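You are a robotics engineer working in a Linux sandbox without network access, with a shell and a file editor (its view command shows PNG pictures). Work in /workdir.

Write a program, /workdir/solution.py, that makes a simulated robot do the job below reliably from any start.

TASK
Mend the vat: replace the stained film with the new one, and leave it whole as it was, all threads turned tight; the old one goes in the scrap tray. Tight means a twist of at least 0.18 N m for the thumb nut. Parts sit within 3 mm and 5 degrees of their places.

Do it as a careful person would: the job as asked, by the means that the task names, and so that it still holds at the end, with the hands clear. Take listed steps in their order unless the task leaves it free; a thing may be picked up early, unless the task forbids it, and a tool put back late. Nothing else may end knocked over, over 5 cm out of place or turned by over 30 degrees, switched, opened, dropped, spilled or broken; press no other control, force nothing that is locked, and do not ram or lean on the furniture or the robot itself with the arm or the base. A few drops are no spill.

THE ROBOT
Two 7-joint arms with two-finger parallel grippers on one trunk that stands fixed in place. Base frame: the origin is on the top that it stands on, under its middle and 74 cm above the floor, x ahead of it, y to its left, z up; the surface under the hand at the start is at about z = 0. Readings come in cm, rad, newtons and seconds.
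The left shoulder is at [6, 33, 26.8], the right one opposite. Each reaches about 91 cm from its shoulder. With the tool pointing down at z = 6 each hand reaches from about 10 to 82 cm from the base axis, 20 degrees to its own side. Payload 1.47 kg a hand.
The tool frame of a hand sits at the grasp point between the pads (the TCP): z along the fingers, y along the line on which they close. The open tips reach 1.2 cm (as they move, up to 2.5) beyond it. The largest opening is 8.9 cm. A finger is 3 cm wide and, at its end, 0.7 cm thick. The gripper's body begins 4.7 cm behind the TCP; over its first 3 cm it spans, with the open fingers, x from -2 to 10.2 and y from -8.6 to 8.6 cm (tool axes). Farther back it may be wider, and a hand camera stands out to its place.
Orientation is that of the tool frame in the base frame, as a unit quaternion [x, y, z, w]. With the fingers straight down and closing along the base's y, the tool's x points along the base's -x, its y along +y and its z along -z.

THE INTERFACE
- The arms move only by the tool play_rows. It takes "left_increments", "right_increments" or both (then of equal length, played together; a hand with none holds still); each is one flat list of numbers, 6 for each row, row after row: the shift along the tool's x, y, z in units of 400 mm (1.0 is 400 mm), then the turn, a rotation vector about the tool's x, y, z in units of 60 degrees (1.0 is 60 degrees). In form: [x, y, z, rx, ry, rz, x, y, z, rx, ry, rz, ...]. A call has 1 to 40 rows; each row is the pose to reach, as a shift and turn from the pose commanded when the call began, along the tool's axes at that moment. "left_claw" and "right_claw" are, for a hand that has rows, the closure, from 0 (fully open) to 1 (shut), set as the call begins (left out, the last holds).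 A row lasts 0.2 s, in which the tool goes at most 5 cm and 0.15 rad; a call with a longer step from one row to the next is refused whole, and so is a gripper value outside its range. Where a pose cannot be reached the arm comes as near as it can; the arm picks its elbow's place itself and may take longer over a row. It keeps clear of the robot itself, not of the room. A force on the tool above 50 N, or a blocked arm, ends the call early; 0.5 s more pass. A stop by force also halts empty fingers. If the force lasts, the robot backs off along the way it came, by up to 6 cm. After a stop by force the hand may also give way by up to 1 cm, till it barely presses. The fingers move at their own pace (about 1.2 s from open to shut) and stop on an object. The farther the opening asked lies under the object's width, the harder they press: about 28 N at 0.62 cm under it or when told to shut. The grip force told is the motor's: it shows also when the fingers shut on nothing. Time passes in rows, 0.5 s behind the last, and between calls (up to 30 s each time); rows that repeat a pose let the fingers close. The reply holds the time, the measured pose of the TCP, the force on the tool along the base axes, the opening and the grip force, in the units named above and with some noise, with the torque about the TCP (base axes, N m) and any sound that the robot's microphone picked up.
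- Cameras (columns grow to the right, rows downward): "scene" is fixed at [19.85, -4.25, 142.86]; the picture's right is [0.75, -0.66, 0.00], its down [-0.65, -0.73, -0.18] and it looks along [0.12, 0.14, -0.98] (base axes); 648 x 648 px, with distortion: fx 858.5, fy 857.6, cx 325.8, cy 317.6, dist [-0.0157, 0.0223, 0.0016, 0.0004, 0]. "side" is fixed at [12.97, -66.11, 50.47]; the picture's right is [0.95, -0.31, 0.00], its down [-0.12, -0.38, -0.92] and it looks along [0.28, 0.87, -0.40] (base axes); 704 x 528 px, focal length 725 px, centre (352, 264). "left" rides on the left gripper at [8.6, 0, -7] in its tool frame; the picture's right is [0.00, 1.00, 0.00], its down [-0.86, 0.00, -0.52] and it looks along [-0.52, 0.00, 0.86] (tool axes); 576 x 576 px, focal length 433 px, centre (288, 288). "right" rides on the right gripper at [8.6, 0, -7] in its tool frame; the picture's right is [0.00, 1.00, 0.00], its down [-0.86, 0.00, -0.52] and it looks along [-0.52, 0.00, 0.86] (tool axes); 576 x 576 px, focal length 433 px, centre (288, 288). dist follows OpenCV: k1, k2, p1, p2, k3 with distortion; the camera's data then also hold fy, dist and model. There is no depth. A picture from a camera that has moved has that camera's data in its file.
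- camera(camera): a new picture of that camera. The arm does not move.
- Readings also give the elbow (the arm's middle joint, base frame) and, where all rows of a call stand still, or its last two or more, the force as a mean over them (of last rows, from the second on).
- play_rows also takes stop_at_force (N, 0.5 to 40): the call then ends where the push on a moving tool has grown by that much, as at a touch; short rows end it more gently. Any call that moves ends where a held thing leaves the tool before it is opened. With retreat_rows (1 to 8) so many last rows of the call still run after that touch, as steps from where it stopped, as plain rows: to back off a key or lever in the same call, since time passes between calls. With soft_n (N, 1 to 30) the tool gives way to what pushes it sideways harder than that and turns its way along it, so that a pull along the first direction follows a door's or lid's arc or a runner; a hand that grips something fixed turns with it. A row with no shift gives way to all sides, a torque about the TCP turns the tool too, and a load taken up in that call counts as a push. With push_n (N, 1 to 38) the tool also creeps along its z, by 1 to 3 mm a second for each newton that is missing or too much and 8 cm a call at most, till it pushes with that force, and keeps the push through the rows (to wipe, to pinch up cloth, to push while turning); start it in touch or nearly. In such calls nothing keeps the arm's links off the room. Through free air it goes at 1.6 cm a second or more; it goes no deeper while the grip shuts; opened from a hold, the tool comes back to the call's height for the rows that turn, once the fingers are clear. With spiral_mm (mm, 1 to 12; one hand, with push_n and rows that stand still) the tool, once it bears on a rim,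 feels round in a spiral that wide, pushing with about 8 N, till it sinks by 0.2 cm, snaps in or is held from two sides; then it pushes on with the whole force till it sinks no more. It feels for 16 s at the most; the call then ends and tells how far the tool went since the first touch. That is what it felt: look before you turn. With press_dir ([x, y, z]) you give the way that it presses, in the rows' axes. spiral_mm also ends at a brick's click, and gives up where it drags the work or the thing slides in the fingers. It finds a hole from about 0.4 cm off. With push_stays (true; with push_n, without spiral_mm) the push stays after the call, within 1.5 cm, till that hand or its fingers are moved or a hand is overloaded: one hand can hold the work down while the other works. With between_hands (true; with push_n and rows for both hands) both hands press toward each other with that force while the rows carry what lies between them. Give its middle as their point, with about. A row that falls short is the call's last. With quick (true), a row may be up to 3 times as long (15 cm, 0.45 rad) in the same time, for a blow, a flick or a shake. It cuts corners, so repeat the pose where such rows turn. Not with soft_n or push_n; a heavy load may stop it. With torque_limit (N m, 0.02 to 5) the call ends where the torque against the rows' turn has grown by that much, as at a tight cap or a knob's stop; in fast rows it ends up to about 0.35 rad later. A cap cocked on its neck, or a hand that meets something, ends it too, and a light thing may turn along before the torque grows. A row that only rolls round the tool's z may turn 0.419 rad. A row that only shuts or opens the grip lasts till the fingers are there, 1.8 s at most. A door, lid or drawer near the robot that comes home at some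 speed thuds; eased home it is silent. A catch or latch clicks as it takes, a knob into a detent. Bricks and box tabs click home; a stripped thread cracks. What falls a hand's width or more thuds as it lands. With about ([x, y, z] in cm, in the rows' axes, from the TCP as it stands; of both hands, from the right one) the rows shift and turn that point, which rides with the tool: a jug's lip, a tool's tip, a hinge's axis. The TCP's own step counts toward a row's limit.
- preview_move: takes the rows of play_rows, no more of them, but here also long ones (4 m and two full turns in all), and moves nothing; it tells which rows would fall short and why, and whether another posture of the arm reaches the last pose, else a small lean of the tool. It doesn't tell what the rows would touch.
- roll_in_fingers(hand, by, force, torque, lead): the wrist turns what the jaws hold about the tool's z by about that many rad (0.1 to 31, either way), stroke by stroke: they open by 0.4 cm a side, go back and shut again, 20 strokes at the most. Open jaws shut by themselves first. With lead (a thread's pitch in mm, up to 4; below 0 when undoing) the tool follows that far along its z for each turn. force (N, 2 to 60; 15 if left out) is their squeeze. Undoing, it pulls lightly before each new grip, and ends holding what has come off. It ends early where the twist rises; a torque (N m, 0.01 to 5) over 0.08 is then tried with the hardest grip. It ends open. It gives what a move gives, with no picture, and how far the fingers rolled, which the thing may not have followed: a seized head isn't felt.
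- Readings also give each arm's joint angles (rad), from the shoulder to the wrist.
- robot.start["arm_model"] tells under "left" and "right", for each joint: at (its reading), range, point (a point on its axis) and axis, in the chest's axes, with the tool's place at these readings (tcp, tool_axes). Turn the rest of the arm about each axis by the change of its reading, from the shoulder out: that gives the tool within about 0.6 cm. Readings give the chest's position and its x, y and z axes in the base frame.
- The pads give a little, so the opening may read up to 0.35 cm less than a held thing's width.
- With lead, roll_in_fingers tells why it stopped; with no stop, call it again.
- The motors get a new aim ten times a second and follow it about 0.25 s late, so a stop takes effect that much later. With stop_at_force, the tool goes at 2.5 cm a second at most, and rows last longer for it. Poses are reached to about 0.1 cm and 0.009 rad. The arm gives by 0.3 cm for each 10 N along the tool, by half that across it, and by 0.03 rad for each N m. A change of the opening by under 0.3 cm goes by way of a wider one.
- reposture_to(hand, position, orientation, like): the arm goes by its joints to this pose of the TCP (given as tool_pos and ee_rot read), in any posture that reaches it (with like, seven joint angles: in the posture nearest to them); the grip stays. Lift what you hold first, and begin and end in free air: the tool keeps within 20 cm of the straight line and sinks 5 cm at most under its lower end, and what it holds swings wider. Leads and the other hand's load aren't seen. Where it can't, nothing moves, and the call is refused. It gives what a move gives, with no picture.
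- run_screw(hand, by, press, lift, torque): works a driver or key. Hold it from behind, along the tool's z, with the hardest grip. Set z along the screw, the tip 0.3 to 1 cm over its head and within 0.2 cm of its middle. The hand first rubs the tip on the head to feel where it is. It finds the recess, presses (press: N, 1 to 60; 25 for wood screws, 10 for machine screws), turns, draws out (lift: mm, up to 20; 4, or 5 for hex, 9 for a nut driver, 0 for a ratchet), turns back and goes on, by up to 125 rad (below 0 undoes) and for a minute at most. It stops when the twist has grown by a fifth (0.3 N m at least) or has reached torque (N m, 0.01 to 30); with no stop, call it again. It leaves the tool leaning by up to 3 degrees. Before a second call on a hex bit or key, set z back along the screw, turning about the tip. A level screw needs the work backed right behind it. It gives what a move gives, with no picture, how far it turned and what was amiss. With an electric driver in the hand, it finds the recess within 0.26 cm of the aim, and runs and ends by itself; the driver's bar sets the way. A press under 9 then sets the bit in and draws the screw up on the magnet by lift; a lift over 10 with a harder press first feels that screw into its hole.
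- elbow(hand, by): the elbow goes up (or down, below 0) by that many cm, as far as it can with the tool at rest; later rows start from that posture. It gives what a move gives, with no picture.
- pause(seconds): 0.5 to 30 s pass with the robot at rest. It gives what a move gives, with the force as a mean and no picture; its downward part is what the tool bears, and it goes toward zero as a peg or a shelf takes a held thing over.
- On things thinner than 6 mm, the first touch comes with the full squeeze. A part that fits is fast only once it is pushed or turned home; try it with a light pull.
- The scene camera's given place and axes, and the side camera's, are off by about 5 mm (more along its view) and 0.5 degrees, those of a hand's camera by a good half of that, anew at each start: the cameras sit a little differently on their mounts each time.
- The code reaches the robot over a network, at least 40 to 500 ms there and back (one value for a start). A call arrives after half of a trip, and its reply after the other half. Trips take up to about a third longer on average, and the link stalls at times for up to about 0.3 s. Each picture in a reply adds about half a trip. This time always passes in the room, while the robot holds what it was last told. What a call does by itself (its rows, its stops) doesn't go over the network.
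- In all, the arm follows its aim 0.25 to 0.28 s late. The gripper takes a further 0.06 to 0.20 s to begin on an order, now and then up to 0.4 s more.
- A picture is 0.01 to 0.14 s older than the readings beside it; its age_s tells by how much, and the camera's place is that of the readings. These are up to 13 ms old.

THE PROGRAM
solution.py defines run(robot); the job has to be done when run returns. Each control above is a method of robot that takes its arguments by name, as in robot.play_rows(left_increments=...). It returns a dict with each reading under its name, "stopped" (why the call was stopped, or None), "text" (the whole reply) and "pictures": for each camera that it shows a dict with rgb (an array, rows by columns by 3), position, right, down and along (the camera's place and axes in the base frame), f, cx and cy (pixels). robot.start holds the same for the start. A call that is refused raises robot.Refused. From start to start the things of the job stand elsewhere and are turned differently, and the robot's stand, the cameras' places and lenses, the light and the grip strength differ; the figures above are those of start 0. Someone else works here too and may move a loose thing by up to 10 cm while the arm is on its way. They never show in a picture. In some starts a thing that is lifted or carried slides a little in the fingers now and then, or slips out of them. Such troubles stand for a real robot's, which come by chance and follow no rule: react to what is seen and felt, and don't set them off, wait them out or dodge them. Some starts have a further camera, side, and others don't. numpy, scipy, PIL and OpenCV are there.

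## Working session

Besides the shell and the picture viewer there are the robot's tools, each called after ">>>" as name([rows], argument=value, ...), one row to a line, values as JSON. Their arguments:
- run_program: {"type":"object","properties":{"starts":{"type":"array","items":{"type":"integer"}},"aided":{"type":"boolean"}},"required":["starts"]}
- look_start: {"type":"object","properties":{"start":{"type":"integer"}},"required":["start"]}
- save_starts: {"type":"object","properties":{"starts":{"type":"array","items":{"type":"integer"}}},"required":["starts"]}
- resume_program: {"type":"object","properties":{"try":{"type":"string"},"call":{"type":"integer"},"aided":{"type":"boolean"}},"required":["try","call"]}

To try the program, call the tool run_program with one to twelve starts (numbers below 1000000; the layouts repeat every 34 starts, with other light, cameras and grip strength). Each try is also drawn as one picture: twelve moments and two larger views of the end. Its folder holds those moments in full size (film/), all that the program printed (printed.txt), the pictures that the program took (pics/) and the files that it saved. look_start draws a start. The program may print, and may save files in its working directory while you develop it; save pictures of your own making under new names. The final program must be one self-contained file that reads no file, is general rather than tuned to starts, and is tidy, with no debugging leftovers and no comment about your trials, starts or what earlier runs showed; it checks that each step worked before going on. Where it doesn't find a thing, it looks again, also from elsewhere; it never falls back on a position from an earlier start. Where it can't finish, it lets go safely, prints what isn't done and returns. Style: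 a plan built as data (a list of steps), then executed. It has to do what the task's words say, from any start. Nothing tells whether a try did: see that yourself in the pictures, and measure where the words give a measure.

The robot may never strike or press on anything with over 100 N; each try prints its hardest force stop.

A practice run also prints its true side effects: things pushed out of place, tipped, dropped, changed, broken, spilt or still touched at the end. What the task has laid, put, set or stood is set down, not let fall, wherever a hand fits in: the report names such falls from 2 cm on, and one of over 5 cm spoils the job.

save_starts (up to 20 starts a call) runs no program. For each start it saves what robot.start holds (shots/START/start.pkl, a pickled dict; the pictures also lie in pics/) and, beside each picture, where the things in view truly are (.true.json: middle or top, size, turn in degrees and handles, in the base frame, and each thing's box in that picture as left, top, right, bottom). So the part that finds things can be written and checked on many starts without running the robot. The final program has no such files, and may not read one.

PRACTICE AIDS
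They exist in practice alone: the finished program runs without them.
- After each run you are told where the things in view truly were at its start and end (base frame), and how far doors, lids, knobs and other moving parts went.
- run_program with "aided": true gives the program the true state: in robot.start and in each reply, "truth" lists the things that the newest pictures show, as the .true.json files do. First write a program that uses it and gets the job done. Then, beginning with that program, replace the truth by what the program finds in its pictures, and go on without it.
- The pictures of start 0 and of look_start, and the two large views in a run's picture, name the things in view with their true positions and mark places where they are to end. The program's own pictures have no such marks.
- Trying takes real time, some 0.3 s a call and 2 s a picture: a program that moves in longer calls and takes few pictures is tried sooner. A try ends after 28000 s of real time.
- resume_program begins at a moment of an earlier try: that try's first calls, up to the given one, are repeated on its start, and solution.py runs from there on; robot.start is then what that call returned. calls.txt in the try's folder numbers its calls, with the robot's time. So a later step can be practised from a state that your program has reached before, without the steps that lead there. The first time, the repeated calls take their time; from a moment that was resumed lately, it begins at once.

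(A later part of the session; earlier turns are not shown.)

```bash
cd /workdir && cat src/g_job.py
```

```text
# ---------------------------------------------------------------- the job

SURE, LIKELY, PLAUSIBLE = 0.75, 0.5, 0.33
SURVEY = (("right", -34), ("left", 34), ("left", 11), ("right", -11))
WIDER_SURVEY = (("right", -50), ("left", 50))
ROUGH = np.array([3, 3, 0.3, 1e-4, 1e-4, 0.3])
CALIBRATION = ((-2.1, 27, 0.2), (-1.05, 22, 0.55), (0.0, 34, 0.3), (1.05, 27, 0.0), (2.1, 25, 0.3))
ON_STUD = np.array([0.005, 0.005, 0.5, 1e-4, 1e-4, 1e-4])
PERCHES = [pose((0, 0, STUD_TOP - 0.1 - STUD_X * abs(pitch)), (roll, pitch, 0))
           for roll in np.linspace(-0.9, 0.9, 7) for pitch in (0, 0.12, -0.12)]
LOOK_HEIGHT, DRIFT = 9.0, 0.6
THREAD, OVERRUN = 2 * np.pi * (THREAD_TOP - NUT_SEAT) / THREAD_PITCH, 2.2
FREE_TWIST, AMPLE_TWIST, STEADY_TWIST = 0.15, 0.30, 0.23
JIGGLES = (0.12, 0.15, 0.2, 0.3, 0.2)


def lies_at(T, seat, tolerance=0.35):
    """Whether both holes of a frame at this pose are in their places on the seat."""
    holes = [(STUD_X, 0, 0), (-STUD_X, 0, 0)]
    misses = [np.linalg.norm(apply(like, holes) - apply(seat, holes), axis=1).max() for like in (T, T @ HALF_TURN)]
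    return min(misses) < tolerance


def lies_in_tray(T, tray):
    """Whether a film at this pose lies flat on the tray's floor."""
    points = apply(inverse(tray) @ T, SHAPES["stained film"].hull)
    return np.all(np.abs(points) < (*TRAY_HALF, TRAY_FLOOR + LAYER + 0.6))


def shows_tight(twists):
    """Whether the last strokes met well over the 0.18 N m asked for: two by a wide margin, or six by a smaller."""
    return sum(twists[-2:]) >= 2 * AMPLE_TWIST or sum(twists[-6:]) >= 6 * STEADY_TWIST


def note(*words):
    pass


class Job:
    def __init__(self, robot):
        readings = dict(robot.start)
        self.hands = {name: Hand(robot, readings, name) for name in SIDES}
        self.room = Room()
        self.active = self.hands[SIDES[0]]
        self.home = None
        self.booked = {}
        self.doubted = []
        self.dropped = set()
        self.crooked = set()
        self.threaded = dict.fromkeys(NUTS, THREAD)

    # ---- looking

    def survey_view(self, name, y):
        hand = self.hands[name]
        self.switch_to(hand)
        travel(hand, self.room, viewpoint((26, y, 0), 0, 48, 0.1), opening=0.5)
        return hand.look()

    def survey(self):
        """Finds the vat, the new film and the tray, and maps the bare table."""
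        views = [self.survey_view(*stance) for stance in SURVEY]
        for unit in ("foot", "new film", "tray"):
            if not self.spot(views, unit):
                views += [self.survey_view(*stance) for stance in WIDER_SURVEY]
                if not self.spot(views, unit):
                    raise Trouble(f"the {unit} is nowhere to be seen")
        self.room.read_floor(views)
        self.home = self.room.poses["foot"]

    def spot(self, views, unit):
        """Looks for a thing all over these pictures, taken from afar."""
        room, shape = self.room, self.room.shape(unit)
        solids = room.solids(without=room.members(unit))
        fit = search(views, shape, [0], solids, ROUGH, lambda T: not room.twin_at(unit, T))
        note("spot", unit, fit)
        if fit is None or merit(fit, shape) < LIKELY:
            return False
        room.note(unit, raised(fit.pose, -lowest(unit, fit.pose)) if fallen(fit.pose) else at_height(fit.pose, 0))
        return True

    def switch_to(self, hand):
        """Puts the other hand out of the way."""
        if hand is not self.active:
            self.rest(self.active)
        self.active = hand

    def rest(self, hand):
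        side = np.sign(hand.base[1])
        travel(hand, self.room, pointing_down((22, 52 * side, 30), side))
        if hand.tangled:
            hand.untangle()

    def engage(self, hand):
        self.switch_to(hand)
        if hand.mount is None:
            self.calibrate(hand)

    def calibrate(self, hand):
        """Finds how the hand's camera sits on its mount by looking at the vat from several sides."""
        room, views, poses = self.room, [], []
        shape, solids = room.shape("foot"), room.solids(without=room.pile)
        hull, heights = hand_hull(NUT_OPENING), room.heights(SIDE_MARGIN)
        for wrist, distance, pitch in CALIBRATION[::1 if hand.last_joint < 0 else -1]:
            middle = apply(room.poses["foot"], (0, 0, 2))
            away = bearing(middle - hand.base)
            stances = [viewpoint(middle, away + wrist * k, distance + more, lean)
                       for k in (1, 0.85, 0.7) for more in (0, 5) for lean in (pitch, 0.55, 0.2, 0.0)]
            costs = [strain(hand, T, hull, heights) + i for i, T in enumerate(stances)]
            if min(costs) == np.inf:
                continue
            travel(hand, room, stances[np.argmin(costs)], opening=NUT_OPENING)
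            view = hand.look()
            fit = search([view], shape, [0], solids, ROUGH)
            note("calibrate", fit)
            if fit is None or merit(fit, shape) < PLAUSIBLE:
                continue
            if poses and np.linalg.norm(fit.pose[:2, 3] - poses[-1][:2, 3]) > 2:
                views, poses = [], []
            room.note("foot", at_height(fit.pose, 0))
            views.append(view)
            poses.append(at_height(room.poses["foot"], fit.pose[2, 3]))
        if len(views) < 3:
            self.doubted.append("foot")
            raise Trouble("the vat did not show from enough sides")
        mount, T = fit_mount(views, shape, poses)
        matches = [judge([view], shape, T, solids).matched for view in views]
        note("mount", hand.name, mount[:3, 3], turn_of(mount), T, matches)
        if min(matches) < 0.6:
            raise Trouble("the views of the vat do not agree")
        room.note("foot", at_height(levelled(T), 0))
        untouched = all(other.mount is None for other in self.hands.values())
        if untouched and lies_at(room.poses["foot"], self.home, 1.5):
            self.home = room.poses["foot"]
        hand.mount = mount

    def hiding(self, hand, unit):
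        """All that may hide a thing from the hand's camera."""
        solids = self.room.solids(without=self.room.members(unit))
        return solids + ([(hand.pose @ hand.grip, SHAPES[hand.load].boxes)] if hand.load else [])

    def search_near(self, view, unit, solids):
        """The best fit of a thing that may have been pushed, dropped or tipped over near its last place."""
        room, known = self.room, self.room.poses[unit]

        def allowed(T):
            if np.linalg.norm((T - known)[:2, 3]) > (25 if unit in self.dropped else 15):
                return False
            if unit not in NUTS:
                return unit in self.dropped or abs(wrap(yaw_of(T) - yaw_of(known), np.pi)) < 0.9
            return not room.twin_at(unit, T) and abs(lowest(unit, T) - room.floor_under(T)) < 0.07

        if unit in NUTS:
            heights = {0, *(round(room.floor_under(floor), 1) for floor, _ in room.floors())}
            return search([view], room.shape(unit), heights, solids, LYING, allowed)
        if unit in self.dropped:
            perches = [room.poses["foot"] @ perch for perch in PERCHES]
            return search([view], room.shape(unit), [0, 2, 4], solids, LOOSE, allowed, perches)
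        return search([view], room.shape(unit), [known[2, 3]], solids, LYING, allowed)

    def sight(self, hand, view, unit):
        """Brings the pose of a thing up to date from a picture and tells whether it showed."""
        shape, solids = self.room.shape(unit), self.hiding(hand, unit)
        spread = LOOSE if unit in self.dropped and unit not in NUTS else LYING
        fit = fit_shape([view], shape, self.room.poses[unit], solids, spread)
        if merit(fit, shape) > PLAUSIBLE:
            fit = polish(view, shape, fit, solids, spread)
        shown = merit(fit, shape) > PLAUSIBLE and fit.matched > 0.55
        note("sight", unit, fit)
        if merit(fit, shape) < SURE or unit in NUTS:
            other = self.search_near(view, unit, solids)
            note("  search", other)
            if other and merit(other, shape) > LIKELY:
                lead = 0.05 + 0.03 * min(np.linalg.norm((other.pose - fit.pose)[:2, 3]), 6) * (unit not in NUTS)
                if not shown or rank(other, shape) > rank(fit, shape) + lead:
                    fit, shown = other, True
        if not shown or lowest(unit, fit.pose) < -0.6:
            return False
        self.room.note(unit, fit.pose)
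        return True

    def confirm(self, hand, unit, view=None):
        """Makes sure that a thing is where it was last seen, give or take a little."""
        before = self.room.poses[unit]
        if not self.sight(hand, view or hand.look(), unit):
            self.doubted.append(unit)
            raise Trouble(f"the {unit} is not where it was")
        step = step_between(before, self.room.poses[unit])
        if np.linalg.norm(step[:3]) > 2 or (np.linalg.norm(step[3:]) > 0.25 if unit in NUTS else abs(step[5]) > 0.1):
            self.doubted.append(unit)
            raise Trouble(f"the {unit} has moved")

    def find(self, unit):
        """Looks for a thing from above, first near its last place and then all over the table."""
        room, hands, loaded = self.room, self.usable_hands(), self.active.load is not None
        place, heights = at_height(room.poses[unit], 0)[:3, 3], room.heights(SIDE_MARGIN)
        for distance, wrists in ((36, (0, 0.6, -0.6)), (40, (1.5, 2.0)), (40, (-1.5, -2.0))):
            stances = [(hand, viewpoint(place, bearing(place - hand.base) + wrist, distance - 8 * loaded, pitch))
                       for hand in hands for wrist in wrists for pitch in ((0.0,) if loaded else (0.45, 0.25, 0.05))]
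            costs = [strain(hand, T, hand.hull(WIDEST), heights) + self.effort(hand) for hand, T in stances]
            if min(costs) < np.inf:
                hand, tool = stances[np.argmin(costs)]
                self.switch_to(hand)
                travel(hand, room, tool, opening=WIDEST)
                if self.sight(hand, hand.look(), unit):
                    return
        for stance in () if loaded else SURVEY + WIDER_SURVEY:
            if self.spot([self.survey_view(*stance)], unit):
                return
        raise Trouble(f"the {unit} is nowhere to be seen")

    def check_load(self, hand, exact=False):
        """Looks at how the thing lies in the fingers, and returns the picture."""
        name, view = hand.load, hand.look()
        if hand.empty():
            raise Trouble(f"the {name} has left the fingers")
        fit = fit_held(view, name, hand.pose, hand.grip, hand.opening)
        note("held", name, fit, step_between(hand.grip, inverse(hand.pose) @ fit.pose))
        shown = merit(fit, SHAPES[name]) > PLAUSIBLE
        if shown:
            hand.grip = inverse(hand.pose) @ fit.pose
        if exact and not (shown and fit.matched > 0.6):
            raise Trouble(f"the {name} does not lie in the fingers as it should")
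        return view

    # ---- choosing

    def usable_hands(self):
        """The hands that may go to work: only the one that holds something, if there is such a one."""
        return [self.active] if self.active.load else list(self.hands.values())

    def effort(self, hand):
        """The cost of bringing this hand to work."""
        return 15 * (hand is not self.active) + 25 * (hand.mount is None)

    def best_target(self, hand, name, grip, targets, heights):
        """The least strain at which the hand can put the thing down with this grip, and the target for it."""
        hull = hand_hull(open_width(name, inverse(grip)))
        tools = [target @ inverse(grip) for target in targets]
        costs = [strain(hand, tool, hull, heights) + abs(hand.wrist(tool)) for tool in tools]
        return min(zip(costs, targets), key=lambda pair: pair[0], default=(np.inf, None))

    def grasp_chooser(self, name, T=None):
        """A function that gives the cost, the hand and the grasp that suit both the thing's pose and a target."""
        room = self.room
        heights = room.heights(0.4, without=room.members(room.unit(name)))
        at_targets = room.heights(0.4, without=[*room.pile, name])
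        options = []
        if self.active.load == name:
            options.append((0, self.active, inverse(self.active.grip)))
        else:
            T = room.pose(name) if T is None else T
            for hand, (grasp, risk) in itertools.product(self.hands.values(), grasps(name, T, name in room.poses)):
                tool, hull = T @ grasp, hand_hull(open_width(name, grasp))
                cost = strain(hand, tool, hull, heights) + abs(hand.wrist(tool)) + self.effort(hand)
                options.append((cost + risk, hand, grasp))
        options.sort(key=lambda option: option[0])

        def choose(targets):
            best = (np.inf, None, None)
            for cost, hand, grasp in options:
                if cost < best[0]:
                    cost += self.best_target(hand, name, inverse(grasp), targets, at_targets)[0]
                    best = min(best, (cost, hand, grasp), key=lambda option: option[0])
            return best

        return choose

    def book(self, names, booked):
        """Places on the table for all these things, or None if there is no room for them."""
        if not names:
            return booked
        name, room = names[0], self.room
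        near = (self.active.pose if self.active.load == name else room.pose(name))[:3, 3]
        spots = list(itertools.islice(free_spots(room, name, near, booked), 30))
        choose = self.grasp_chooser(name)
        costs = [choose(placings(name, spot))[0] + 0.5 * i for i, spot in enumerate(spots)]
        for i in np.argsort(costs)[:1 if name in NUTS else 3]:
            rest = self.book(names[1:], {**booked, name: spots[i]}) if costs[i] < np.inf else None
            if rest:
                return rest
        return None

    def parking_place(self, name):
        """The place booked for the thing; all places are booked anew if it is no longer free."""
        spot = self.booked.get(name)
        if spot is not None:
            spare = self.room.spare_room({}, without=[name])
            if on_floor(spare, apply(spot, SHAPES[name].hull)).min() > 1.5:
                return spot
        waiting = [other for other in ("wall", "seal", *NUTS) if other in self.room.pile and other != name]
        order = sorted([name, *waiting], key=lambda other: other in NUTS)
        self.booked = self.book(order, {}) or self.book([name], {}) or {}
        note("booked", self.booked)
        if name not in self.booked:
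            raise Trouble(f"there is no room on the table for the {name}")
        return self.booked[name]

    # ---- handling

    def descend(self, hand, goal):
        if hand.feel(goal, 4.0, stride=0.3):
            hand.failures.append(goal)
            self.doubted += [unit for unit, T in self.room.poses.items() if np.linalg.norm((T - goal)[:2, 3]) < 30]
            raise Trouble(f"the {hand.name} hand met something on its way down")
< truncated lines 306-508 >
...te("insert", before - tool[2, 3], step_between(tool, hand.pose))
            if hand.empty():
                raise Trouble(f"the {name} has left the fingers")
            if hand.pose[2, 3] > before - 0.2:
                if hand.pose[2, 3] > tool[2, 3] + 0.4:
                    tool = self.realign(hand, target)
                if hand.pose[2, 3] < tool[2, 3] + 0.4:
                    return
                radii.pop(0)
        raise Trouble(f"the {name} sticks on the studs")

    def check_seated(self, hand, name):
        """Makes sure that the topmost frame lies flat on the pile and does not hang on a stud."""
        room, view = self.room, hand.look()
        self.confirm(hand, "foot", view)
        seat, lifts = room.seat(name), (0, 0.3, 0.6, 1.0, 1.5, 2.0, 2.4)
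        guesses = [seat @ pose((0, 0, lift * (1 - abs(end) / 2)), (0, end * lift / (2 * STUD_X), 0))
                   for lift in lifts for end in (0, 1, -1)]
        fit = best_fit([view], SHAPES[name], guesses, room.solids(without=room.pile), LOOSE)
        note("seated", fit, step_between(seat, fit.pose))
        if not lies_at(fit.pose, seat):
            room.take(name)
            room.poses[name] = fit.pose
            self.dropped.add(name)
            raise Trouble(f"the {name} does not lie flat on the pile")

    # ---- nuts

    def best_sweep(self, name):
        """The hand that can turn the nut with the fewest strokes, and the ends of its wrist's sweep."""
        room = self.room
        position = apply(room.seat(name), NUT_GRASP[:3, 3])
        heights, options = room.heights(0.8, without=room.pile), []
        for hand in self.usable_hands():
            low, high = free_sweep(hand, position, heights)
            tool = pointing_down(position, bearing(position - hand.base) + (low + high) / 2)
            cost = strain(hand, tool, hand_hull(NUT_OPENING), heights) + self.effort(hand)
            options.append((cost + 100 / (high - low + 1e-3) if high - low > 0.6 else np.inf, hand, (low, high)))
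        cost, hand, sweep = min(options, key=lambda option: option[0])
        note("sweep", name, cost, hand.name, sweep)
        if cost == np.inf:
            raise Trouble(f"no hand can turn the {name}")
        return hand, sweep

    def nut_poses(self, hand, name, sweep):
        """The nut in its seat, turned to several angles that a hand with this sweep can grasp it at."""
        seat = self.room.seat(name)[:3, 3]
        wrists = np.linspace(max(sweep[0] + 0.1, -2.0), min(sweep[1] - 0.1, 2.0), 7)
        return [flat(*seat, bearing(seat - hand.base) + wrist) for wrist in wrists]

    def reach_for_nut(self, name):
        """Puts the fingers round a nut on its stud; returns the hand and its sweep."""
        room = self.room
        hand, sweep = self.best_sweep(name)
        self.engage(hand)
        heights = room.heights(0.4, without=room.pile)
        _, nut = self.best_target(hand, name, inverse(NUT_GRASP), self.nut_poses(hand, name, sweep), heights)
        rise = (THREAD_TOP - NUT_SEAT) * np.clip(1 - self.threaded[name] / THREAD, 0, 1)
        self.reach_for(hand, name, inverse(room.seat(name)) @ raised(nut, rise) @ NUT_GRASP)
        return hand, sweep

    def turn_left(self, hand, sweep, way):
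        """How far the hand can still turn clockwise (way 1) or back (way -1)."""
        wrist = hand.wrist(hand.pose, hand.last_joint)
        return max(0.0, min(way * (wrist - sweep[way < 0]), 2.9 + way * hand.last_joint))

    def free_turn(self, hand, angle):
        """As much of this turn about the tool's axis as the arm can make."""
        share = hand.in_reach([hand.pose @ flat(0, 0, 0, a) for a in np.linspace(0, angle, 16)[1:]])
        return angle if share == 1 else angle * max(share - 0.05, 0)

    def stroke(self, hand, name, sweep, way, most, **options):
        """Turns the nut as far as the wrist allows, after winding back with open fingers if that gains much.
        Tells whether the stroke was stopped."""
        back = self.turn_left(hand, sweep, -way)
        if self.turn_left(hand, sweep, way) < min(back, most):
            if hand.roll(self.free_turn(hand, -way * back), NUT_OPENING):
                raise Trouble("the hand was stopped while it turned back")
        angle, before = min(most, self.turn_left(hand, sweep, way)), hand.wrist(hand.pose, hand.last_joint)
        turn = self.free_turn(hand, way * max(angle, 0.05))
        stopped = hand.roll(turn, 2 * KNOB_RADIUS - 0.9, THREAD_PITCH, **options)
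        if abs(hand.opening - 2 * KNOB_RADIUS) > 0.4:
            raise Trouble("the fingers are not on the nut")
        self.threaded[name] += before - hand.wrist(hand.pose, hand.last_joint)
        return stopped is not None

    def comes_off(self, hand):
        """Lifts the nut clear of its stud; if the vat's weight hangs on it, lowers it again."""
        start = hand.pose
        if not hand.feel(raised(start, STUD_TOP - THREAD_TOP + 0.2), 12.0, stride=0.2) and hand.weight() < 2.5:
            return True
        hand.move(start, stride=0.3)
        return False

    def unscrew(self, name):
        """Turns the nut off its stud and lifts it; returns the hand that holds it."""
        hand, sweep = self.reach_for_nut(name)
        for _ in range(80):
            if self.stroke(hand, name, sweep, -1, max(self.threaded[name] + OVERRUN, 0)):
                break
            if self.threaded[name] < 0.2 - OVERRUN:
                if self.comes_off(hand):
                    hand.grip = inverse(NUT_GRASP)
                    self.lift(hand, name)
                    return hand
                self.threaded[name] = 1.0
        raise Trouble(f"the {name} does not come off its stud")

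    def run_down(self, hand, name, sweep):
        """Turns the nut along the free part of its thread."""
        stops = 0
        for _ in range(80):
            left = THREAD - self.threaded[name]
            if left < 0.1 or stops == 3:
                return
            stops += self.stroke(hand, name, sweep, 1, left, torque_limit=FREE_TWIST)

    def check_home(self, hand, name):
        """Makes sure that the nut has gone all the way down to the wall's ear."""
        room, view = self.room, hand.look()
        self.confirm(hand, "foot", view)
        seat = room.seat(name)
        guesses = [raised(seat, lift) for lift in (0, 0.3, 0.6)]
        fit = best_fit([view], SHAPES[name], guesses, room.solids(without=[name]), ON_STUD)
        note("home", fit, step_between(seat, fit.pose))
        if fit.pose[2, 3] > seat[2, 3] + 0.35:
            self.crooked.add(name)
            raise Trouble(f"the {name} has jammed on its thread")

    # ---- the steps of the plan

    def make_room(self, slack=0.0):
        """Moves the vat out if it stands too near the robot for its nuts to be turned."""
        room, hands = self.room, self.hands.values()
        if self.active.load or "wall" not in room.pile or crowding(hands, room.poses["foot"]) <= slack:
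            return
        choose = self.grasp_chooser("wall")
        for goal in roomy_places(hands, room)[:40]:
            if choose([goal @ pose(SEATS["wall"])])[0] < np.inf:
                note("move to", goal)
                return self.move_vat(goal)

    def put_back(self):
        """Moves the vat to where it stood."""
        for _ in range(3):
            if not lies_at(self.room.poses["foot"], self.home, 0.22):
                self.move_vat(self.home)

    def put_aside(self, name):
        """Sets the part down on a bare place of the table."""
        if name in NUTS:
            self.make_room(DRIFT)
            self.stand_up(name)
        if name not in self.room.poses or name in self.dropped:
            self.transfer(name, like_poses(name, self.parking_place(name)))

    def scrap(self, name):
        """Lays the part in the tray."""
        room = self.room
        if name in room.poses and lies_in_tray(room.poses[name], room.poses["tray"]):
            return
        targets = [T for y in (1, -1) for T in like_poses(name, room.poses["tray"] @ pose((0, y, TRAY_FLOOR)))]
        self.bring_within_reach(name, targets)
        hand, target = self.fetch(name, targets)
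        offset = inverse(room.poses["tray"]) @ target
        self.confirm(hand, "tray", self.carry(hand, target, TRAY_HEIGHT + headroom(name)))
        self.set_down(hand, room.poses["tray"] @ offset)
        if not lies_in_tray(room.poses[name], room.poses["tray"]):
            raise Trouble(f"the {name} does not lie in the tray")

    def stack(self, name):
        """Puts the frame over the studs, onto the pile."""
        room = self.room
        if name not in room.pile:
            self.uncover(name)
            targets = like_poses(name, room.seat(name))[:2 if "film" in name else 1]
            self.bring_within_reach(name, targets)
            hand, target = self.fetch(name, targets)
            self.slip_over_studs(hand, target)
            room.add_to_pile(name)
            self.let_go(hand)
            self.check_seated(hand, name)

    def screw_on(self, name):
        """Puts the nut on its stud, unless it is there, and runs it down to the wall's ear."""
        room = self.room
        self.make_room(DRIFT)
        if name in room.pile and name not in self.crooked:
            hand, sweep = self.reach_for_nut(name)
        else:
            self.stand_up(name)
            self.bring_within_reach(name, like_poses(name, room.seat(name)))
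            hand, sweep = self.best_sweep(name)
            self.engage(hand)
            holder, target = self.fetch(name, self.nut_poses(hand, name, sweep))
            if holder is not hand:
                raise Trouble(f"the {name} is in the hand that turns it less well")
            self.crooked.discard(name)
            self.slip_over_studs(hand, at_height(target, THREAD_TOP))
            room.add_to_pile(name)
            hand.load, self.threaded[name] = None, 0.0
        self.run_down(hand, name, sweep)
        self.let_go(hand)
        self.check_home(hand, name)

    def tighten(self, name):
        """Turns the nut in short strokes until it is tight."""
        self.make_room(DRIFT)
        hand, sweep = self.reach_for_nut(name)
        twists = [0.0]
        while len(twists) < 50 and not shows_tight(twists):
            self.stroke(hand, name, sweep, 1, 0.1 if twists[-1] > FREE_TWIST else 0.2)
            twists.append(hand.twist)
        note("twists", twists)
        self.let_go(hand)
        self.confirm(hand, "foot")
        if not shows_tight(twists):
            raise Trouble(f"the {name} does not get tight")

    def stand_clear(self):
        self.rest(self.active)

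    # ---- when a step fails

    def give_up(self):
        """Sets down whatever is held and takes the hand away, as far as that can be done."""
        for action in (self.recover, self.unload, self.lower_load, self.recover, self.stand_clear):
            try:
                action()
            except Trouble as trouble:
                print(f"letting go: {trouble}")

    def unload(self):
        """Sets the load on the table, from where it can be taken with a new grip."""
        if self.active.load:
            self.put_aside(self.active.load)

    def lower_load(self):
        """Lowers the load where it is until it bears, and lets go."""
        hand = self.active
        if hand.load:
            hand.feel(at_height(hand.pose, 2), 3.0, stride=0.3)
            self.let_go(hand)

    def write_off(self, hand):
        """Counts the load as dropped if the fingers have lost it."""
        if hand.load and hand.empty():
            self.room.take(hand.load)
            self.room.poses[hand.load] = at_height(levelled(hand.pose @ hand.grip), 0)
            self.doubted[:0] = [hand.load, "foot", *NUTS]
            self.dropped.add(hand.load)
            hand.load = None

    def recover(self):
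        """Gets the hand into free air after a step has failed, and finds what is in doubt."""
        hand, room = self.active, self.room
        self.write_off(hand)
        if hand.load is None:
            hand.set_opening(min(max(hand.opening + 1.3, 2.3), WIDEST))
        hand.feel(at_height(hand.pose, max(hand.pose[2, 3], 12)), 15.0, stride=0.5)
        self.write_off(hand)
        if hand.tangled:
            hand.untangle()
        while self.doubted:
            unit = self.doubted[0]
            self.doubted = [other for other in self.doubted if other != unit]
            if unit in room.poses:
                self.find(unit)
        for name in self.dropped - set(NUTS):
            if lies_at(room.poses[name], room.seat(name)):
                room.add_to_pile(name)
                self.dropped.remove(name)


PLAN = [
    ("look over the table", Job.survey, ()),
    ("make room round the vat", Job.make_room, ()),
    ("take off the first nut", Job.put_aside, ("first nut",)),
    ("take off the second nut", Job.put_aside, ("second nut",)),
    ("take off the wall", Job.put_aside, ("wall",)),
    ("take off the seal", Job.put_aside, ("seal",)),
    ("look at the scrap tray", Job.find, ("tray",)),
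    ("lay the stained film in the scrap tray", Job.scrap, ("stained film",)),
    ("put on the new film", Job.stack, ("new film",)),
    ("put on the seal", Job.stack, ("seal",)),
    ("put on the wall", Job.stack, ("wall",)),
    ("screw on the first nut", Job.screw_on, ("first nut",)),
    ("screw on the second nut", Job.screw_on, ("second nut",)),
    ("tighten the second nut", Job.tighten, ("second nut",)),
    ("tighten the first nut", Job.tighten, ("first nut",)),
    ("put the vat back in its place", Job.put_back, ()),
    ("look at the scrap tray again", Job.find, ("tray",)),
    ("look at the stained film again", Job.find, ("stained film",)),
    ("see that the stained film is in the tray", Job.scrap, ("stained film",)),
    ("look over the mended vat", Job.find, ("foot",)),
    ("take the hands away", Job.stand_clear, ()),
]
ATTEMPTS, NEW_GRIP_AT = 8, (2, 5)


def carry_out(job, title, step, arguments):
    """Tries a step of the plan several times, and tells whether it worked."""
    note("STEP", title)
    for attempt in range(ATTEMPTS):
        try:
            if attempt:
                job.recover()
            if attempt in NEW_GRIP_AT or job.active.load not in arguments:
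                job.unload()
            step(job, *arguments)
            return True
        except Trouble as trouble:
            print(f"{title}: {trouble}")
            note("TROUBLE", trouble)
    return False


def run(robot):
    job, steps = Job(robot), list(PLAN)
    try:
        while steps and carry_out(job, *steps[0]):
            steps.pop(0)
    except Exception as error:
        print(f"{steps[0][0]}: {error!r}")
        note("CRASH", __import__("traceback").format_exc())
    if steps:
        job.give_up()
        print("Not done: " + "; ".join(title for title, _, _ in steps))
    else:
        print("The vat is mended.")
```

```bash
cd /workdir && sed -n 300,515p src/g_job.py
```

```text
    def descend(self, hand, goal):
        if hand.feel(goal, 4.0, stride=0.3):
            hand.failures.append(goal)
            self.doubted += [unit for unit, T in self.room.poses.items() if np.linalg.norm((T - goal)[:2, 3]) < 30]
            raise Trouble(f"the {hand.name} hand met something on its way down")

    def reach_for(self, hand, name, grasp):
        """Puts the open fingers round the thing, after a look at it from above."""
        self.engage(hand)
        room = self.room
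        travel(hand, room, backed(room.pose(name) @ grasp, LOOK_HEIGHT), opening=open_width(name, grasp))
        self.confirm(hand, room.unit(name))
        tool = room.pose(name) @ grasp
        if hand.in_reach(straight(hand.pose, tool)) < 1:
            hand.failures.append(tool)
            raise Trouble(f"the {name} is out of the {hand.name} hand's reach")
        hand.move(backed(tool, LOOK_HEIGHT - 3))
        self.descend(hand, raised(tool, 0.25))
        hand.settle(tool, 0.07)

    def take_hold(self, name, targets):
        """Grips the thing so that it can be taken to one of the targets, and returns the hand."""
        cost, hand, grasp = self.grasp_chooser(name)(targets)
        if cost == np.inf:
            raise Trouble(f"no hand can take the {name} to its place")
        self.reach_for(hand, name, grasp)
        width = held_width(name, grasp)
        hand.set_opening(max(0.0, width - 1.0))
        if abs(hand.opening - width) > 0.4:
            self.doubted.append(self.room.unit(name))
            raise Trouble(f"the fingers did not close on the {name}")
        hand.grip = inverse(grasp) if name in NUTS else inverse(hand.pose) @ self.room.pose(name)
        return hand

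    def lift(self, hand, name):
        """Lifts the gripped thing; if it is on the studs, it goes straight along them."""
        room, start, resting = self.room, hand.pose, hand.pose @ hand.grip
        hand.load = name
        on_studs = np.linalg.norm((resting - room.seat(name))[:2, 3]) < 0.8
        if on_studs and tilt_of(resting) > 0.03:
            hand.move(levelled(resting) @ inverse(hand.grip), stride=0.2)
        points = apply(resting, SHAPES[name].hull)
        top = STUD_TOP if on_studs else on_floor(room.heights(0.3, without=[name]), points).max()
        rise = top + headroom(name) + 0.2 - points[:, 2].min()
        if hand.feel(raised(hand.pose, rise), 9.0, stride=0.5) and not hand.empty():
            hand.move(start, stride=0.5)
            hand.load = None
            raise Trouble(f"the {name} does not come free")
        room.take(name)
        self.dropped.discard(name)
        view = self.check_load(hand)
        if on_studs:
            self.confirm(hand, "foot", view)

    def fetch(self, name, targets):
        """Picks the thing up, unless it is held already; returns the hand and the target that suits its grip."""
        hand = self.active
        if hand.load is None:
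            if name in NUTS and name in self.room.pile:
                hand = self.unscrew(name)
            else:
                hand = self.take_hold(name, targets)
                self.lift(hand, name)
        heights = self.room.heights(0.4, without=self.room.pile)
        cost, target = self.best_target(hand, name, hand.grip, targets, heights)
        if cost == np.inf:
            raise Trouble(f"the {hand.name} hand cannot take the {name} to its place")
        return hand, target

    def bring_within_reach(self, name, targets):
        """Lays a loose thing down anew if no one grip will take it from where it lies to a target."""
        choose = self.grasp_chooser(name)
        if name in self.room.poses and choose(targets)[0] == np.inf:
            spots = itertools.islice(free_spots(self.room, name, targets[0][:3, 3], {}), 30)
            places = [place for spot in spots for place in placings(name, spot)]
            costs = [choose([place])[0] + self.grasp_chooser(name, place)(targets)[0] for place in places]
            if min(costs, default=np.inf) < np.inf:
                self.transfer(name, [places[np.argmin(costs)]])

    def carry(self, hand, target, height, exact=False):
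        """Brings the load over the target, to this height, and returns a picture from there."""
        travel(hand, self.room, at_height(target, height) @ inverse(hand.grip))
        return self.check_load(hand, exact)

    def let_go(self, hand):
        hand.set_opening(hand.opening + FINGER_ROOM)
        hand.load = None
        hand.move(backed(hand.pose, LOOK_HEIGHT))

    def set_down(self, hand, target):
        """Lowers the load, which hangs over the target, until it touches, and lets go."""
        name, tool = hand.load, target @ inverse(hand.grip)
        self.descend(hand, raised(tool, 0.9 if name in NUTS else 1.6))
        if not hand.feel(raised(tool, -0.8), 2.0, stride=0.12) or hand.empty():
            raise Trouble(f"the {name} met nothing to stand on")
        self.room.poses[name] = target
        self.let_go(hand)
        self.confirm(hand, name)

    def transfer(self, name, targets):
        """Takes the thing to the one of these poses on the table that suits the hand best."""
        hand, target = self.fetch(name, targets)
        self.carry(hand, target, CARRY_HEIGHT + target[2, 3])
        self.set_down(hand, target)

    def open_spots(self, name, near, turner):
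        """Places on the table for a fallen nut, well within reach of the hand that turns it, unbooked ones first."""
        booked = {other: spot for other, spot in self.booked.items() if other in self.room.pile}
        spots = (spot for shunned in (booked, {}) for spot in free_spots(self.room, name, near, shunned)
                 if turner.distance(spot) < 60 and min(hand.distance(spot) for hand in self.hands.values()) > 25)
        return list(itertools.islice(spots, 20))[::2]

    def stand_up(self, name):
        """Gets a fallen nut upright on the bare table, by way of lying in the open if one grip will not do."""
        room = self.room
        steep = [grasp for grasp in righting_grasps(ON_SIDE) if rights_at_once(grasp)]
        for _ in range(4):
            hand = self.active
            if hand.load == name:
                T, askew = hand.pose @ hand.grip, abs(hand.grip[2, 0]) > 0.3 or hand.grip[2, 2] > 0
            else:
                T, askew = room.pose(name), fallen(room.pose(name))
            if not askew:
                return
            turner, _ = self.best_sweep(name)
            places = [like for spot in self.open_spots(name, T[:3, 3], turner) for like in like_poses(name, spot)]
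            hull, heights = hand_hull(NUT_OPENING), room.heights(0.4, without=[name])
            handy = [place for place in places
                     if any(strain(turner, place @ ON_SIDE @ grasp, hull, heights) < 5 for grasp in steep)]
            ways = [places] + [[place @ rest for place in handy] for rest in (ON_SIDE, TIPPING, ON_HEAD)]
            if hand.load is None and on_head(T):
                room.poses[name] = min(like_poses(name, T), key=lambda like: self.grasp_chooser(name, like)(ways[2])[0])
            choose = self.grasp_chooser(name)
            costs = [choose(targets)[0] + detour for targets, detour in zip(ways, (0, 40, 80, 200))]
            note("stand up", T, costs, len(places), len(handy))
            if min(costs) == np.inf:
                raise Trouble(f"no hand can stand the {name} up")
            self.transfer(name, ways[np.argmin(costs)])
        raise Trouble(f"the {name} does not stay upright")

    def uncover(self, name):
        """Puts aside any nut that lies on a loose frame or leans over it."""
        room = self.room
        for nut in NUTS:
            if name in room.poses and nut in room.poses:
                covered = footprint(room.poses[name], SHAPES[name].bounds(0), 0.3)
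                if on_floor(covered, apply(room.poses[nut], SHAPES[nut].hull)).any():
                    self.dropped.add(nut)
                    self.put_aside(nut)

    def move_vat(self, goal):
        """Takes the vat by its wall and moves it: just above the table if both nuts are on, else along it."""
        room = self.room
        hand = self.take_hold("wall", [goal @ pose(SEATS["wall"])])
        grip = inverse(hand.pose) @ room.poses["foot"]
        tool, rise = goal @ inverse(grip), 1.0 if set(NUTS) <= set(room.pile) else 0.1
        if hand.in_reach(straight(hand.pose, tool)) < 1:
            hand.failures.append(hand.pose)
            raise Trouble(f"the {hand.name} hand cannot move the vat that far")
        stopped = hand.play(straight(hand.pose, raised(hand.pose, rise), 0.25))
        stopped = stopped or hand.feel(raised(tool, rise), 15.0, stride=0.5)
        if not stopped:
            hand.settle(raised(tool, 0.7 * rise), 0.1)
        room.note("foot", at_height(levelled(hand.pose @ grip), 0))
        hand.feel(at_height(hand.pose, tool[2, 3] - 0.1), max(hand.weight(), 0) + 1.5, stride=0.15)
        self.let_go(hand)
        self.confirm(hand, "foot")
        if stopped:
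            self.doubted += list(room.poses)
            raise Trouble("the vat did not get to its place")

    def aim_at_seat(self, hand, view, target):
        """The seat nearest to the target, from the foot's own edges in the picture."""
        room = self.room
        offset = inverse(room.poses["foot"]) @ target
        self.confirm(hand, "foot", view)
        solids = self.hiding(hand, "foot") + [(room.seat(part), SHAPES[part].boxes) for part in room.pile[1:]]
        fit = fit_shape([view], SHAPES["foot"], room.poses["foot"], solids, reaches=(3, 2, 2, 2))
        note("foot alone", fit, step_between(room.poses["foot"], fit.pose))
        if fit.matched > 0.5 and fit.seen > 60:
            room.note("foot", fit.pose)
        return room.poses["foot"] @ offset

    def realign(self, hand, target):
        """Levels a load that has slipped in the fingers, without lowering it; returns the tool pose for the target."""
        old = target @ inverse(hand.grip)
        self.check_load(hand)
        tool, shape = target @ inverse(hand.grip), SHAPES[hand.load]
        if np.linalg.norm(step_between(old, tool)[3:]) > 0.015:
            top = apply(hand.pose @ hand.grip, shape.hull)[:, 2].max()
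            hand.feel(raised(tool, top - shape.top - target[2, 3]), 4.0)
        return tool

    def slip_over_studs(self, hand, target):
        """Works the load down the studs, past their ends and shoulders, until it bears at the target."""
        name = hand.load
        view = self.carry(hand, target, STUD_TOP + headroom(name) + 0.3, exact=True)
        target = self.aim_at_seat(hand, view, target)
        tool = target @ inverse(hand.grip)
        above = raised(tool, STUD_TOP + 0.35 - target[2, 3])
        if not hand.feel(above, 2.5, stride=0.3):
            hand.settle(above, 0.05, lever=0 if name in NUTS else 10)
        radii = list(JIGGLES)
        while radii:
            hand.feel(raised(tool, -0.5), 2.5, stride=0.12)
            before = hand.pose[2, 3]
            hand.jiggle(tool, radii[0])
            note("insert", before - tool[2, 3], step_between(tool, hand.pose))
            if hand.empty():
                raise Trouble(f"the {name} has left the fingers")
            if hand.pose[2, 3] > before - 0.2:
                if hand.pose[2, 3] > tool[2, 3] + 0.4:
                    tool = self.realign(hand, target)
                if hand.pose[2, 3] < tool[2, 3] + 0.4:
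                    return
```

```bash
cd /workdir && cat src/e_motion.py
```

```text
# ---------------------------------------------------------------- moving

SIDES = ("right", "left")
ROW_SHIFT, ROW_TURN, ROW_ROLL, ROWS_PER_CALL = 4.0, 0.13, 0.41, 23
ROW_UNITS = np.array([40, 40, 40, np.pi / 3, np.pi / 3, np.pi / 3])
WIDEST, WRIST_RANGE, FARTHEST = 8.9, 2.5, 68.0
PLAIN_POSTURE = (-0.3, 0.0, 2.1, 0.0, 1.35, 0.0)
CAMERA_PLACE, CAMERA_SLANT = np.array([8.6, 0, -7.0]), 0.545

# Upright parts of the robot as rounded boxes: x, y, half length, half width, rounding, top.
TRUNK = [(0, 0, 0, 0, 5.1, 8.0), (-2, 0, 9.1, 1.9, 1.0, 11.2), (-5, 0, 5, 0, 1.8, 99)]
OWN_SHOULDER_RADIUS, OTHER_SHOULDER_RADIUS = 6.5, 11.0


class Trouble(Exception):
    """A move or a step has not worked out."""


def side_of(tool):
    """The bearing from the tool's axis toward the hand camera."""
    return bearing(tool[:3, 1]) + np.pi / 2


def pitch_of(tool):
    """How far the tool leans from pointing down, counted the way that raises the hand camera."""
    return float(np.arctan2(tool[2, 0], -tool[2, 2]))


def straight(A, B, stride=ROW_SHIFT):
    """Poses one row apart that lead from A to B."""
    step = step_between(A, B)
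    count = int(np.ceil(max(np.linalg.norm(step[:3]) / stride, np.linalg.norm(step[3:]) / ROW_TURN, 1e-6)))
    return [nudged(A, step * i / count) for i in range(1, count + 1)]


def nearest_reach(tool):
    """The least distance from its shoulder at which a hand can point down at this height."""
    return float(np.interp(tool[2, 3], [2, 4, 8, 12], [21.3, 20.6, 19.1, 17.0]))


def rows_for(origin, poses):
    """The poses as increments from the origin; the turns run on beyond half a circle."""
    rows, last = [], np.zeros(3)
    for T in poses:
        step = inverse(origin) @ T
        turn = turn_of(step)
        other_way = turn * (1 - 2 * np.pi / max(np.linalg.norm(turn), 1e-9))
        last = min(turn, other_way, key=lambda option: np.linalg.norm(option - last))
        rows += (np.concatenate([step[:3, 3], last]) / ROW_UNITS).tolist()
    return rows


def viewpoint(target, side, distance, pitch):
    """The tool pose at which the hand camera looks at the target from this bearing and distance."""
    tool = pointing_down((0, 0, 0), side, pitch)
    along = np.array([-np.sin(CAMERA_SLANT), 0, np.cos(CAMERA_SLANT)])
    return shifted(tool, np.asarray(target, float) - apply(tool, CAMERA_PLACE + distance * along))


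class Hand:
    """One arm with its gripper and camera. `readings` is shared by the hands and holds the newest reply."""

    def __init__(self, robot, readings, name):
        self.robot, self.readings, self.name = robot, readings, name
        models = robot.start["arm_model"]
        shoulders = {side: np.add(models[side]["point"][0], readings["chest position"])[:2] for side in SIDES}
        self.base = np.array([*shoulders[name], 0])
        columns = [(x, y, 0, 0, OWN_SHOULDER_RADIUS if side == name else OTHER_SHOULDER_RADIUS, 99)
                   for side, (x, y) in shoulders.items()]
        self.uprights = np.array(TRUNK + columns)
        self.swing = np.sign(models[name]["axis"][0][2])
        self.sense = -np.sign(np.dot(models[name]["axis"][6], models[name]["tool_axes"][2]))
        self.mount = None
        self.load = None
        self.grip = None
        self.failures = []

    def reading(self, key):
        return self.readings[f"{self.name}_{key}"]

    @property
    def pose(self):
        return pose(self.reading("tool_pos"), Rotation.from_quat(self.reading("ee_rot")).as_rotvec())

    @property
    def opening(self):
        return self.reading("opening")

    @property
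    def twist(self):
        """The torque with which the hand turns clockwise, as seen from above."""
        return self.reading("torque")[2]

    @property
    def last_joint(self):
        """The last joint's angle, counted the way that bearings grow."""
        return self.sense * self.reading("joint angles")[6]

    @property
    def tangled(self):
        """Whether the upper arm or the forearm has rolled over."""
        return np.abs(self.reading("joint angles"))[[2, 4]].max() > 2.0

    def empty(self):
        """Whether the fingers have shut farther than their load would let them."""
        return self.opening < held_width(self.load, inverse(self.grip)) - 0.45

    def distance(self, tool):
        return float(np.linalg.norm((tool[:3, 3] - self.base)[:2]))

    def wrist(self, tool, near=0.0):
        """How far the camera is turned from pointing away from the shoulder, which the last joint follows."""
        return near + wrap(side_of(tool) - bearing(tool[:3, 3] - self.base) - near)

    def hull(self, opening=None):
        """Points on the outside of the hand and of what it holds, in the tool frame."""
        points = hand_hull(self.opening if opening is None else opening)
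        return points if self.load is None else np.vstack([points, apply(self.grip, SHAPES[self.load].hull)])

    def gap(self, points):
        """The least distance from each set of points to the robot's upright parts."""
        x, y, hx, hy, rounding, top = self.uprights.T
        px, py, pz = np.moveaxis(points[..., None], -2, 0)
        beside = np.hypot(np.maximum(np.abs(px - x) - hx, 0), np.maximum(np.abs(py - y) - hy, 0))
        return np.maximum(beside - rounding, pz - top).min(axis=(-1, -2))

    def in_reach(self, poses):
        """The share of the way through these poses that the arm can go, by the robot's own preview."""
        poses = poses[::-(1 + len(poses) // 30)][::-1]
        try:
            reply = self.robot.preview_move(**{f"{self.name}_increments": rows_for(self.pose, poses)})
        except self.robot.Refused:
            return 0.0
        short = re.search(r"short: row (\d+)", reply["text"])
        note("preview", reply["text"][:300]) if short else None
        return (int(short.group(1)) - 1) / len(poses) if short else 1.0

    def call(self, control, **arguments):
        """Runs a control of the robot and returns why it stopped, or None."""
        try:
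            self.readings.update(getattr(self.robot, control)(**arguments))
        except self.robot.Refused as refusal:
            raise Trouble(f"{control} was refused: {refusal}") from refusal
        return self.readings["stopped"]

    def rows(self, increments, opening=None, **options):
        if opening is not None:
            options[f"{self.name}_claw"] = float(np.clip(1 - opening / WIDEST, 0, 1))
        return self.call("play_rows", **{f"{self.name}_increments": increments}, **options)

    def play(self, poses, opening=None, **options):
        """Plays the poses as rows and returns why they were stopped, or None."""
        origin = self.pose
        for first in range(0, len(poses), ROWS_PER_CALL):
            part = poses[first:first + ROWS_PER_CALL]
            stopped = self.rows(rows_for(origin, part), opening, **options)
            if stopped:
                return stopped
            origin = part[-1]
        return None

    def follow(self, poses, opening=None):
        """Goes through the poses in free air and makes sure that the hand arrives."""
        stopped = self.play(poses + poses[-1:], opening)
        miss = step_between(self.pose, poses[-1])
        if stopped or np.linalg.norm(miss[:3]) > 1.0 or np.linalg.norm(miss[3:]) > 0.06:
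            raise Trouble(f"the {self.name} hand did not arrive: {stopped or 'it fell short'}")

    def move(self, goal, stride=ROW_SHIFT, opening=None):
        self.follow(straight(self.pose, goal, stride), opening)

    def untangle(self):
        """Lifts the hand and brings the arm back to its plain posture, with the elbow up."""
        self.play(straight(self.pose, at_height(self.pose, max(self.pose[2, 3], 28))))
        away = np.clip(bearing(self.pose[:3, 3] - self.base), -1, 1)
        goal = pointing_down(self.base + 38 * heading(away) + 30 * UP, away)
        self.call("reposture_to", hand=self.name, position=goal[:3, 3].tolist(),
                  orientation=Rotation.from_matrix(goal[:3, :3]).as_quat().tolist(),
                  like=[float(self.swing * away), *PLAIN_POSTURE])

    def settle(self, goal, tolerance=0.04, lever=8.0):
        """Repeats small moves until points within `lever` of the tool are this near to their places."""
        for _ in range(6):
            self.move(goal, stride=1.5)
            miss = step_between(self.pose, goal)
            if max(np.linalg.norm(miss[:2]), abs(miss[2]) / 2, lever * abs(miss[5])) < tolerance:
                return

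    def feel(self, goal, force, stride=0.15):
        """Goes slowly toward the goal and tells whether the hand met something on the way."""
        return self.play(straight(self.pose, goal, stride), stop_at_force=force) is not None

    def jiggle(self, centre, radius):
        """Presses lightly along the tool while the hand circles round a pose and sways about the upright."""
        phases = np.linspace(0, np.pi, ROWS_PER_CALL)[1:]
        steps = [radius * np.sqrt(abs(np.sin(a))) * np.array([*heading(6 * a), 0, 0, 0.05 * np.sin(4 * a)])
                 for a in phases]
        self.play([nudged(at_height(centre, self.pose[2, 3]), step) for step in steps], push_n=2)

    def weight(self):
        """The downward force that the hand bears at rest."""
        self.call("pause", seconds=0.6)
        return -self.reading("ft_force")[2]

    def set_opening(self, opening):
        self.rows([0.0] * 6, opening)

    def roll(self, angle, opening, pitch=0.0, **options):
        """Sets the fingers, then turns about the tool's axis, clockwise if positive, following a thread."""
        count = int(abs(angle) / ROW_ROLL) + 1
        last = np.array([0, 0, pitch * angle / (2 * np.pi), 0, 0, angle]) / ROW_UNITS
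        shares = [0, 0, *np.linspace(0, 1, count + 1)]
        return self.rows([float(value) for share in shares for value in share * last], opening, **options)

    def look(self):
        picture = self.robot.camera(camera=self.name)["pictures"][self.name]
        veils = [(self.pose @ self.grip, MEMBRANE[None])] if self.load == "new film" else []
        return View(picture, self.mount, self.pose, self.opening, veils)
```

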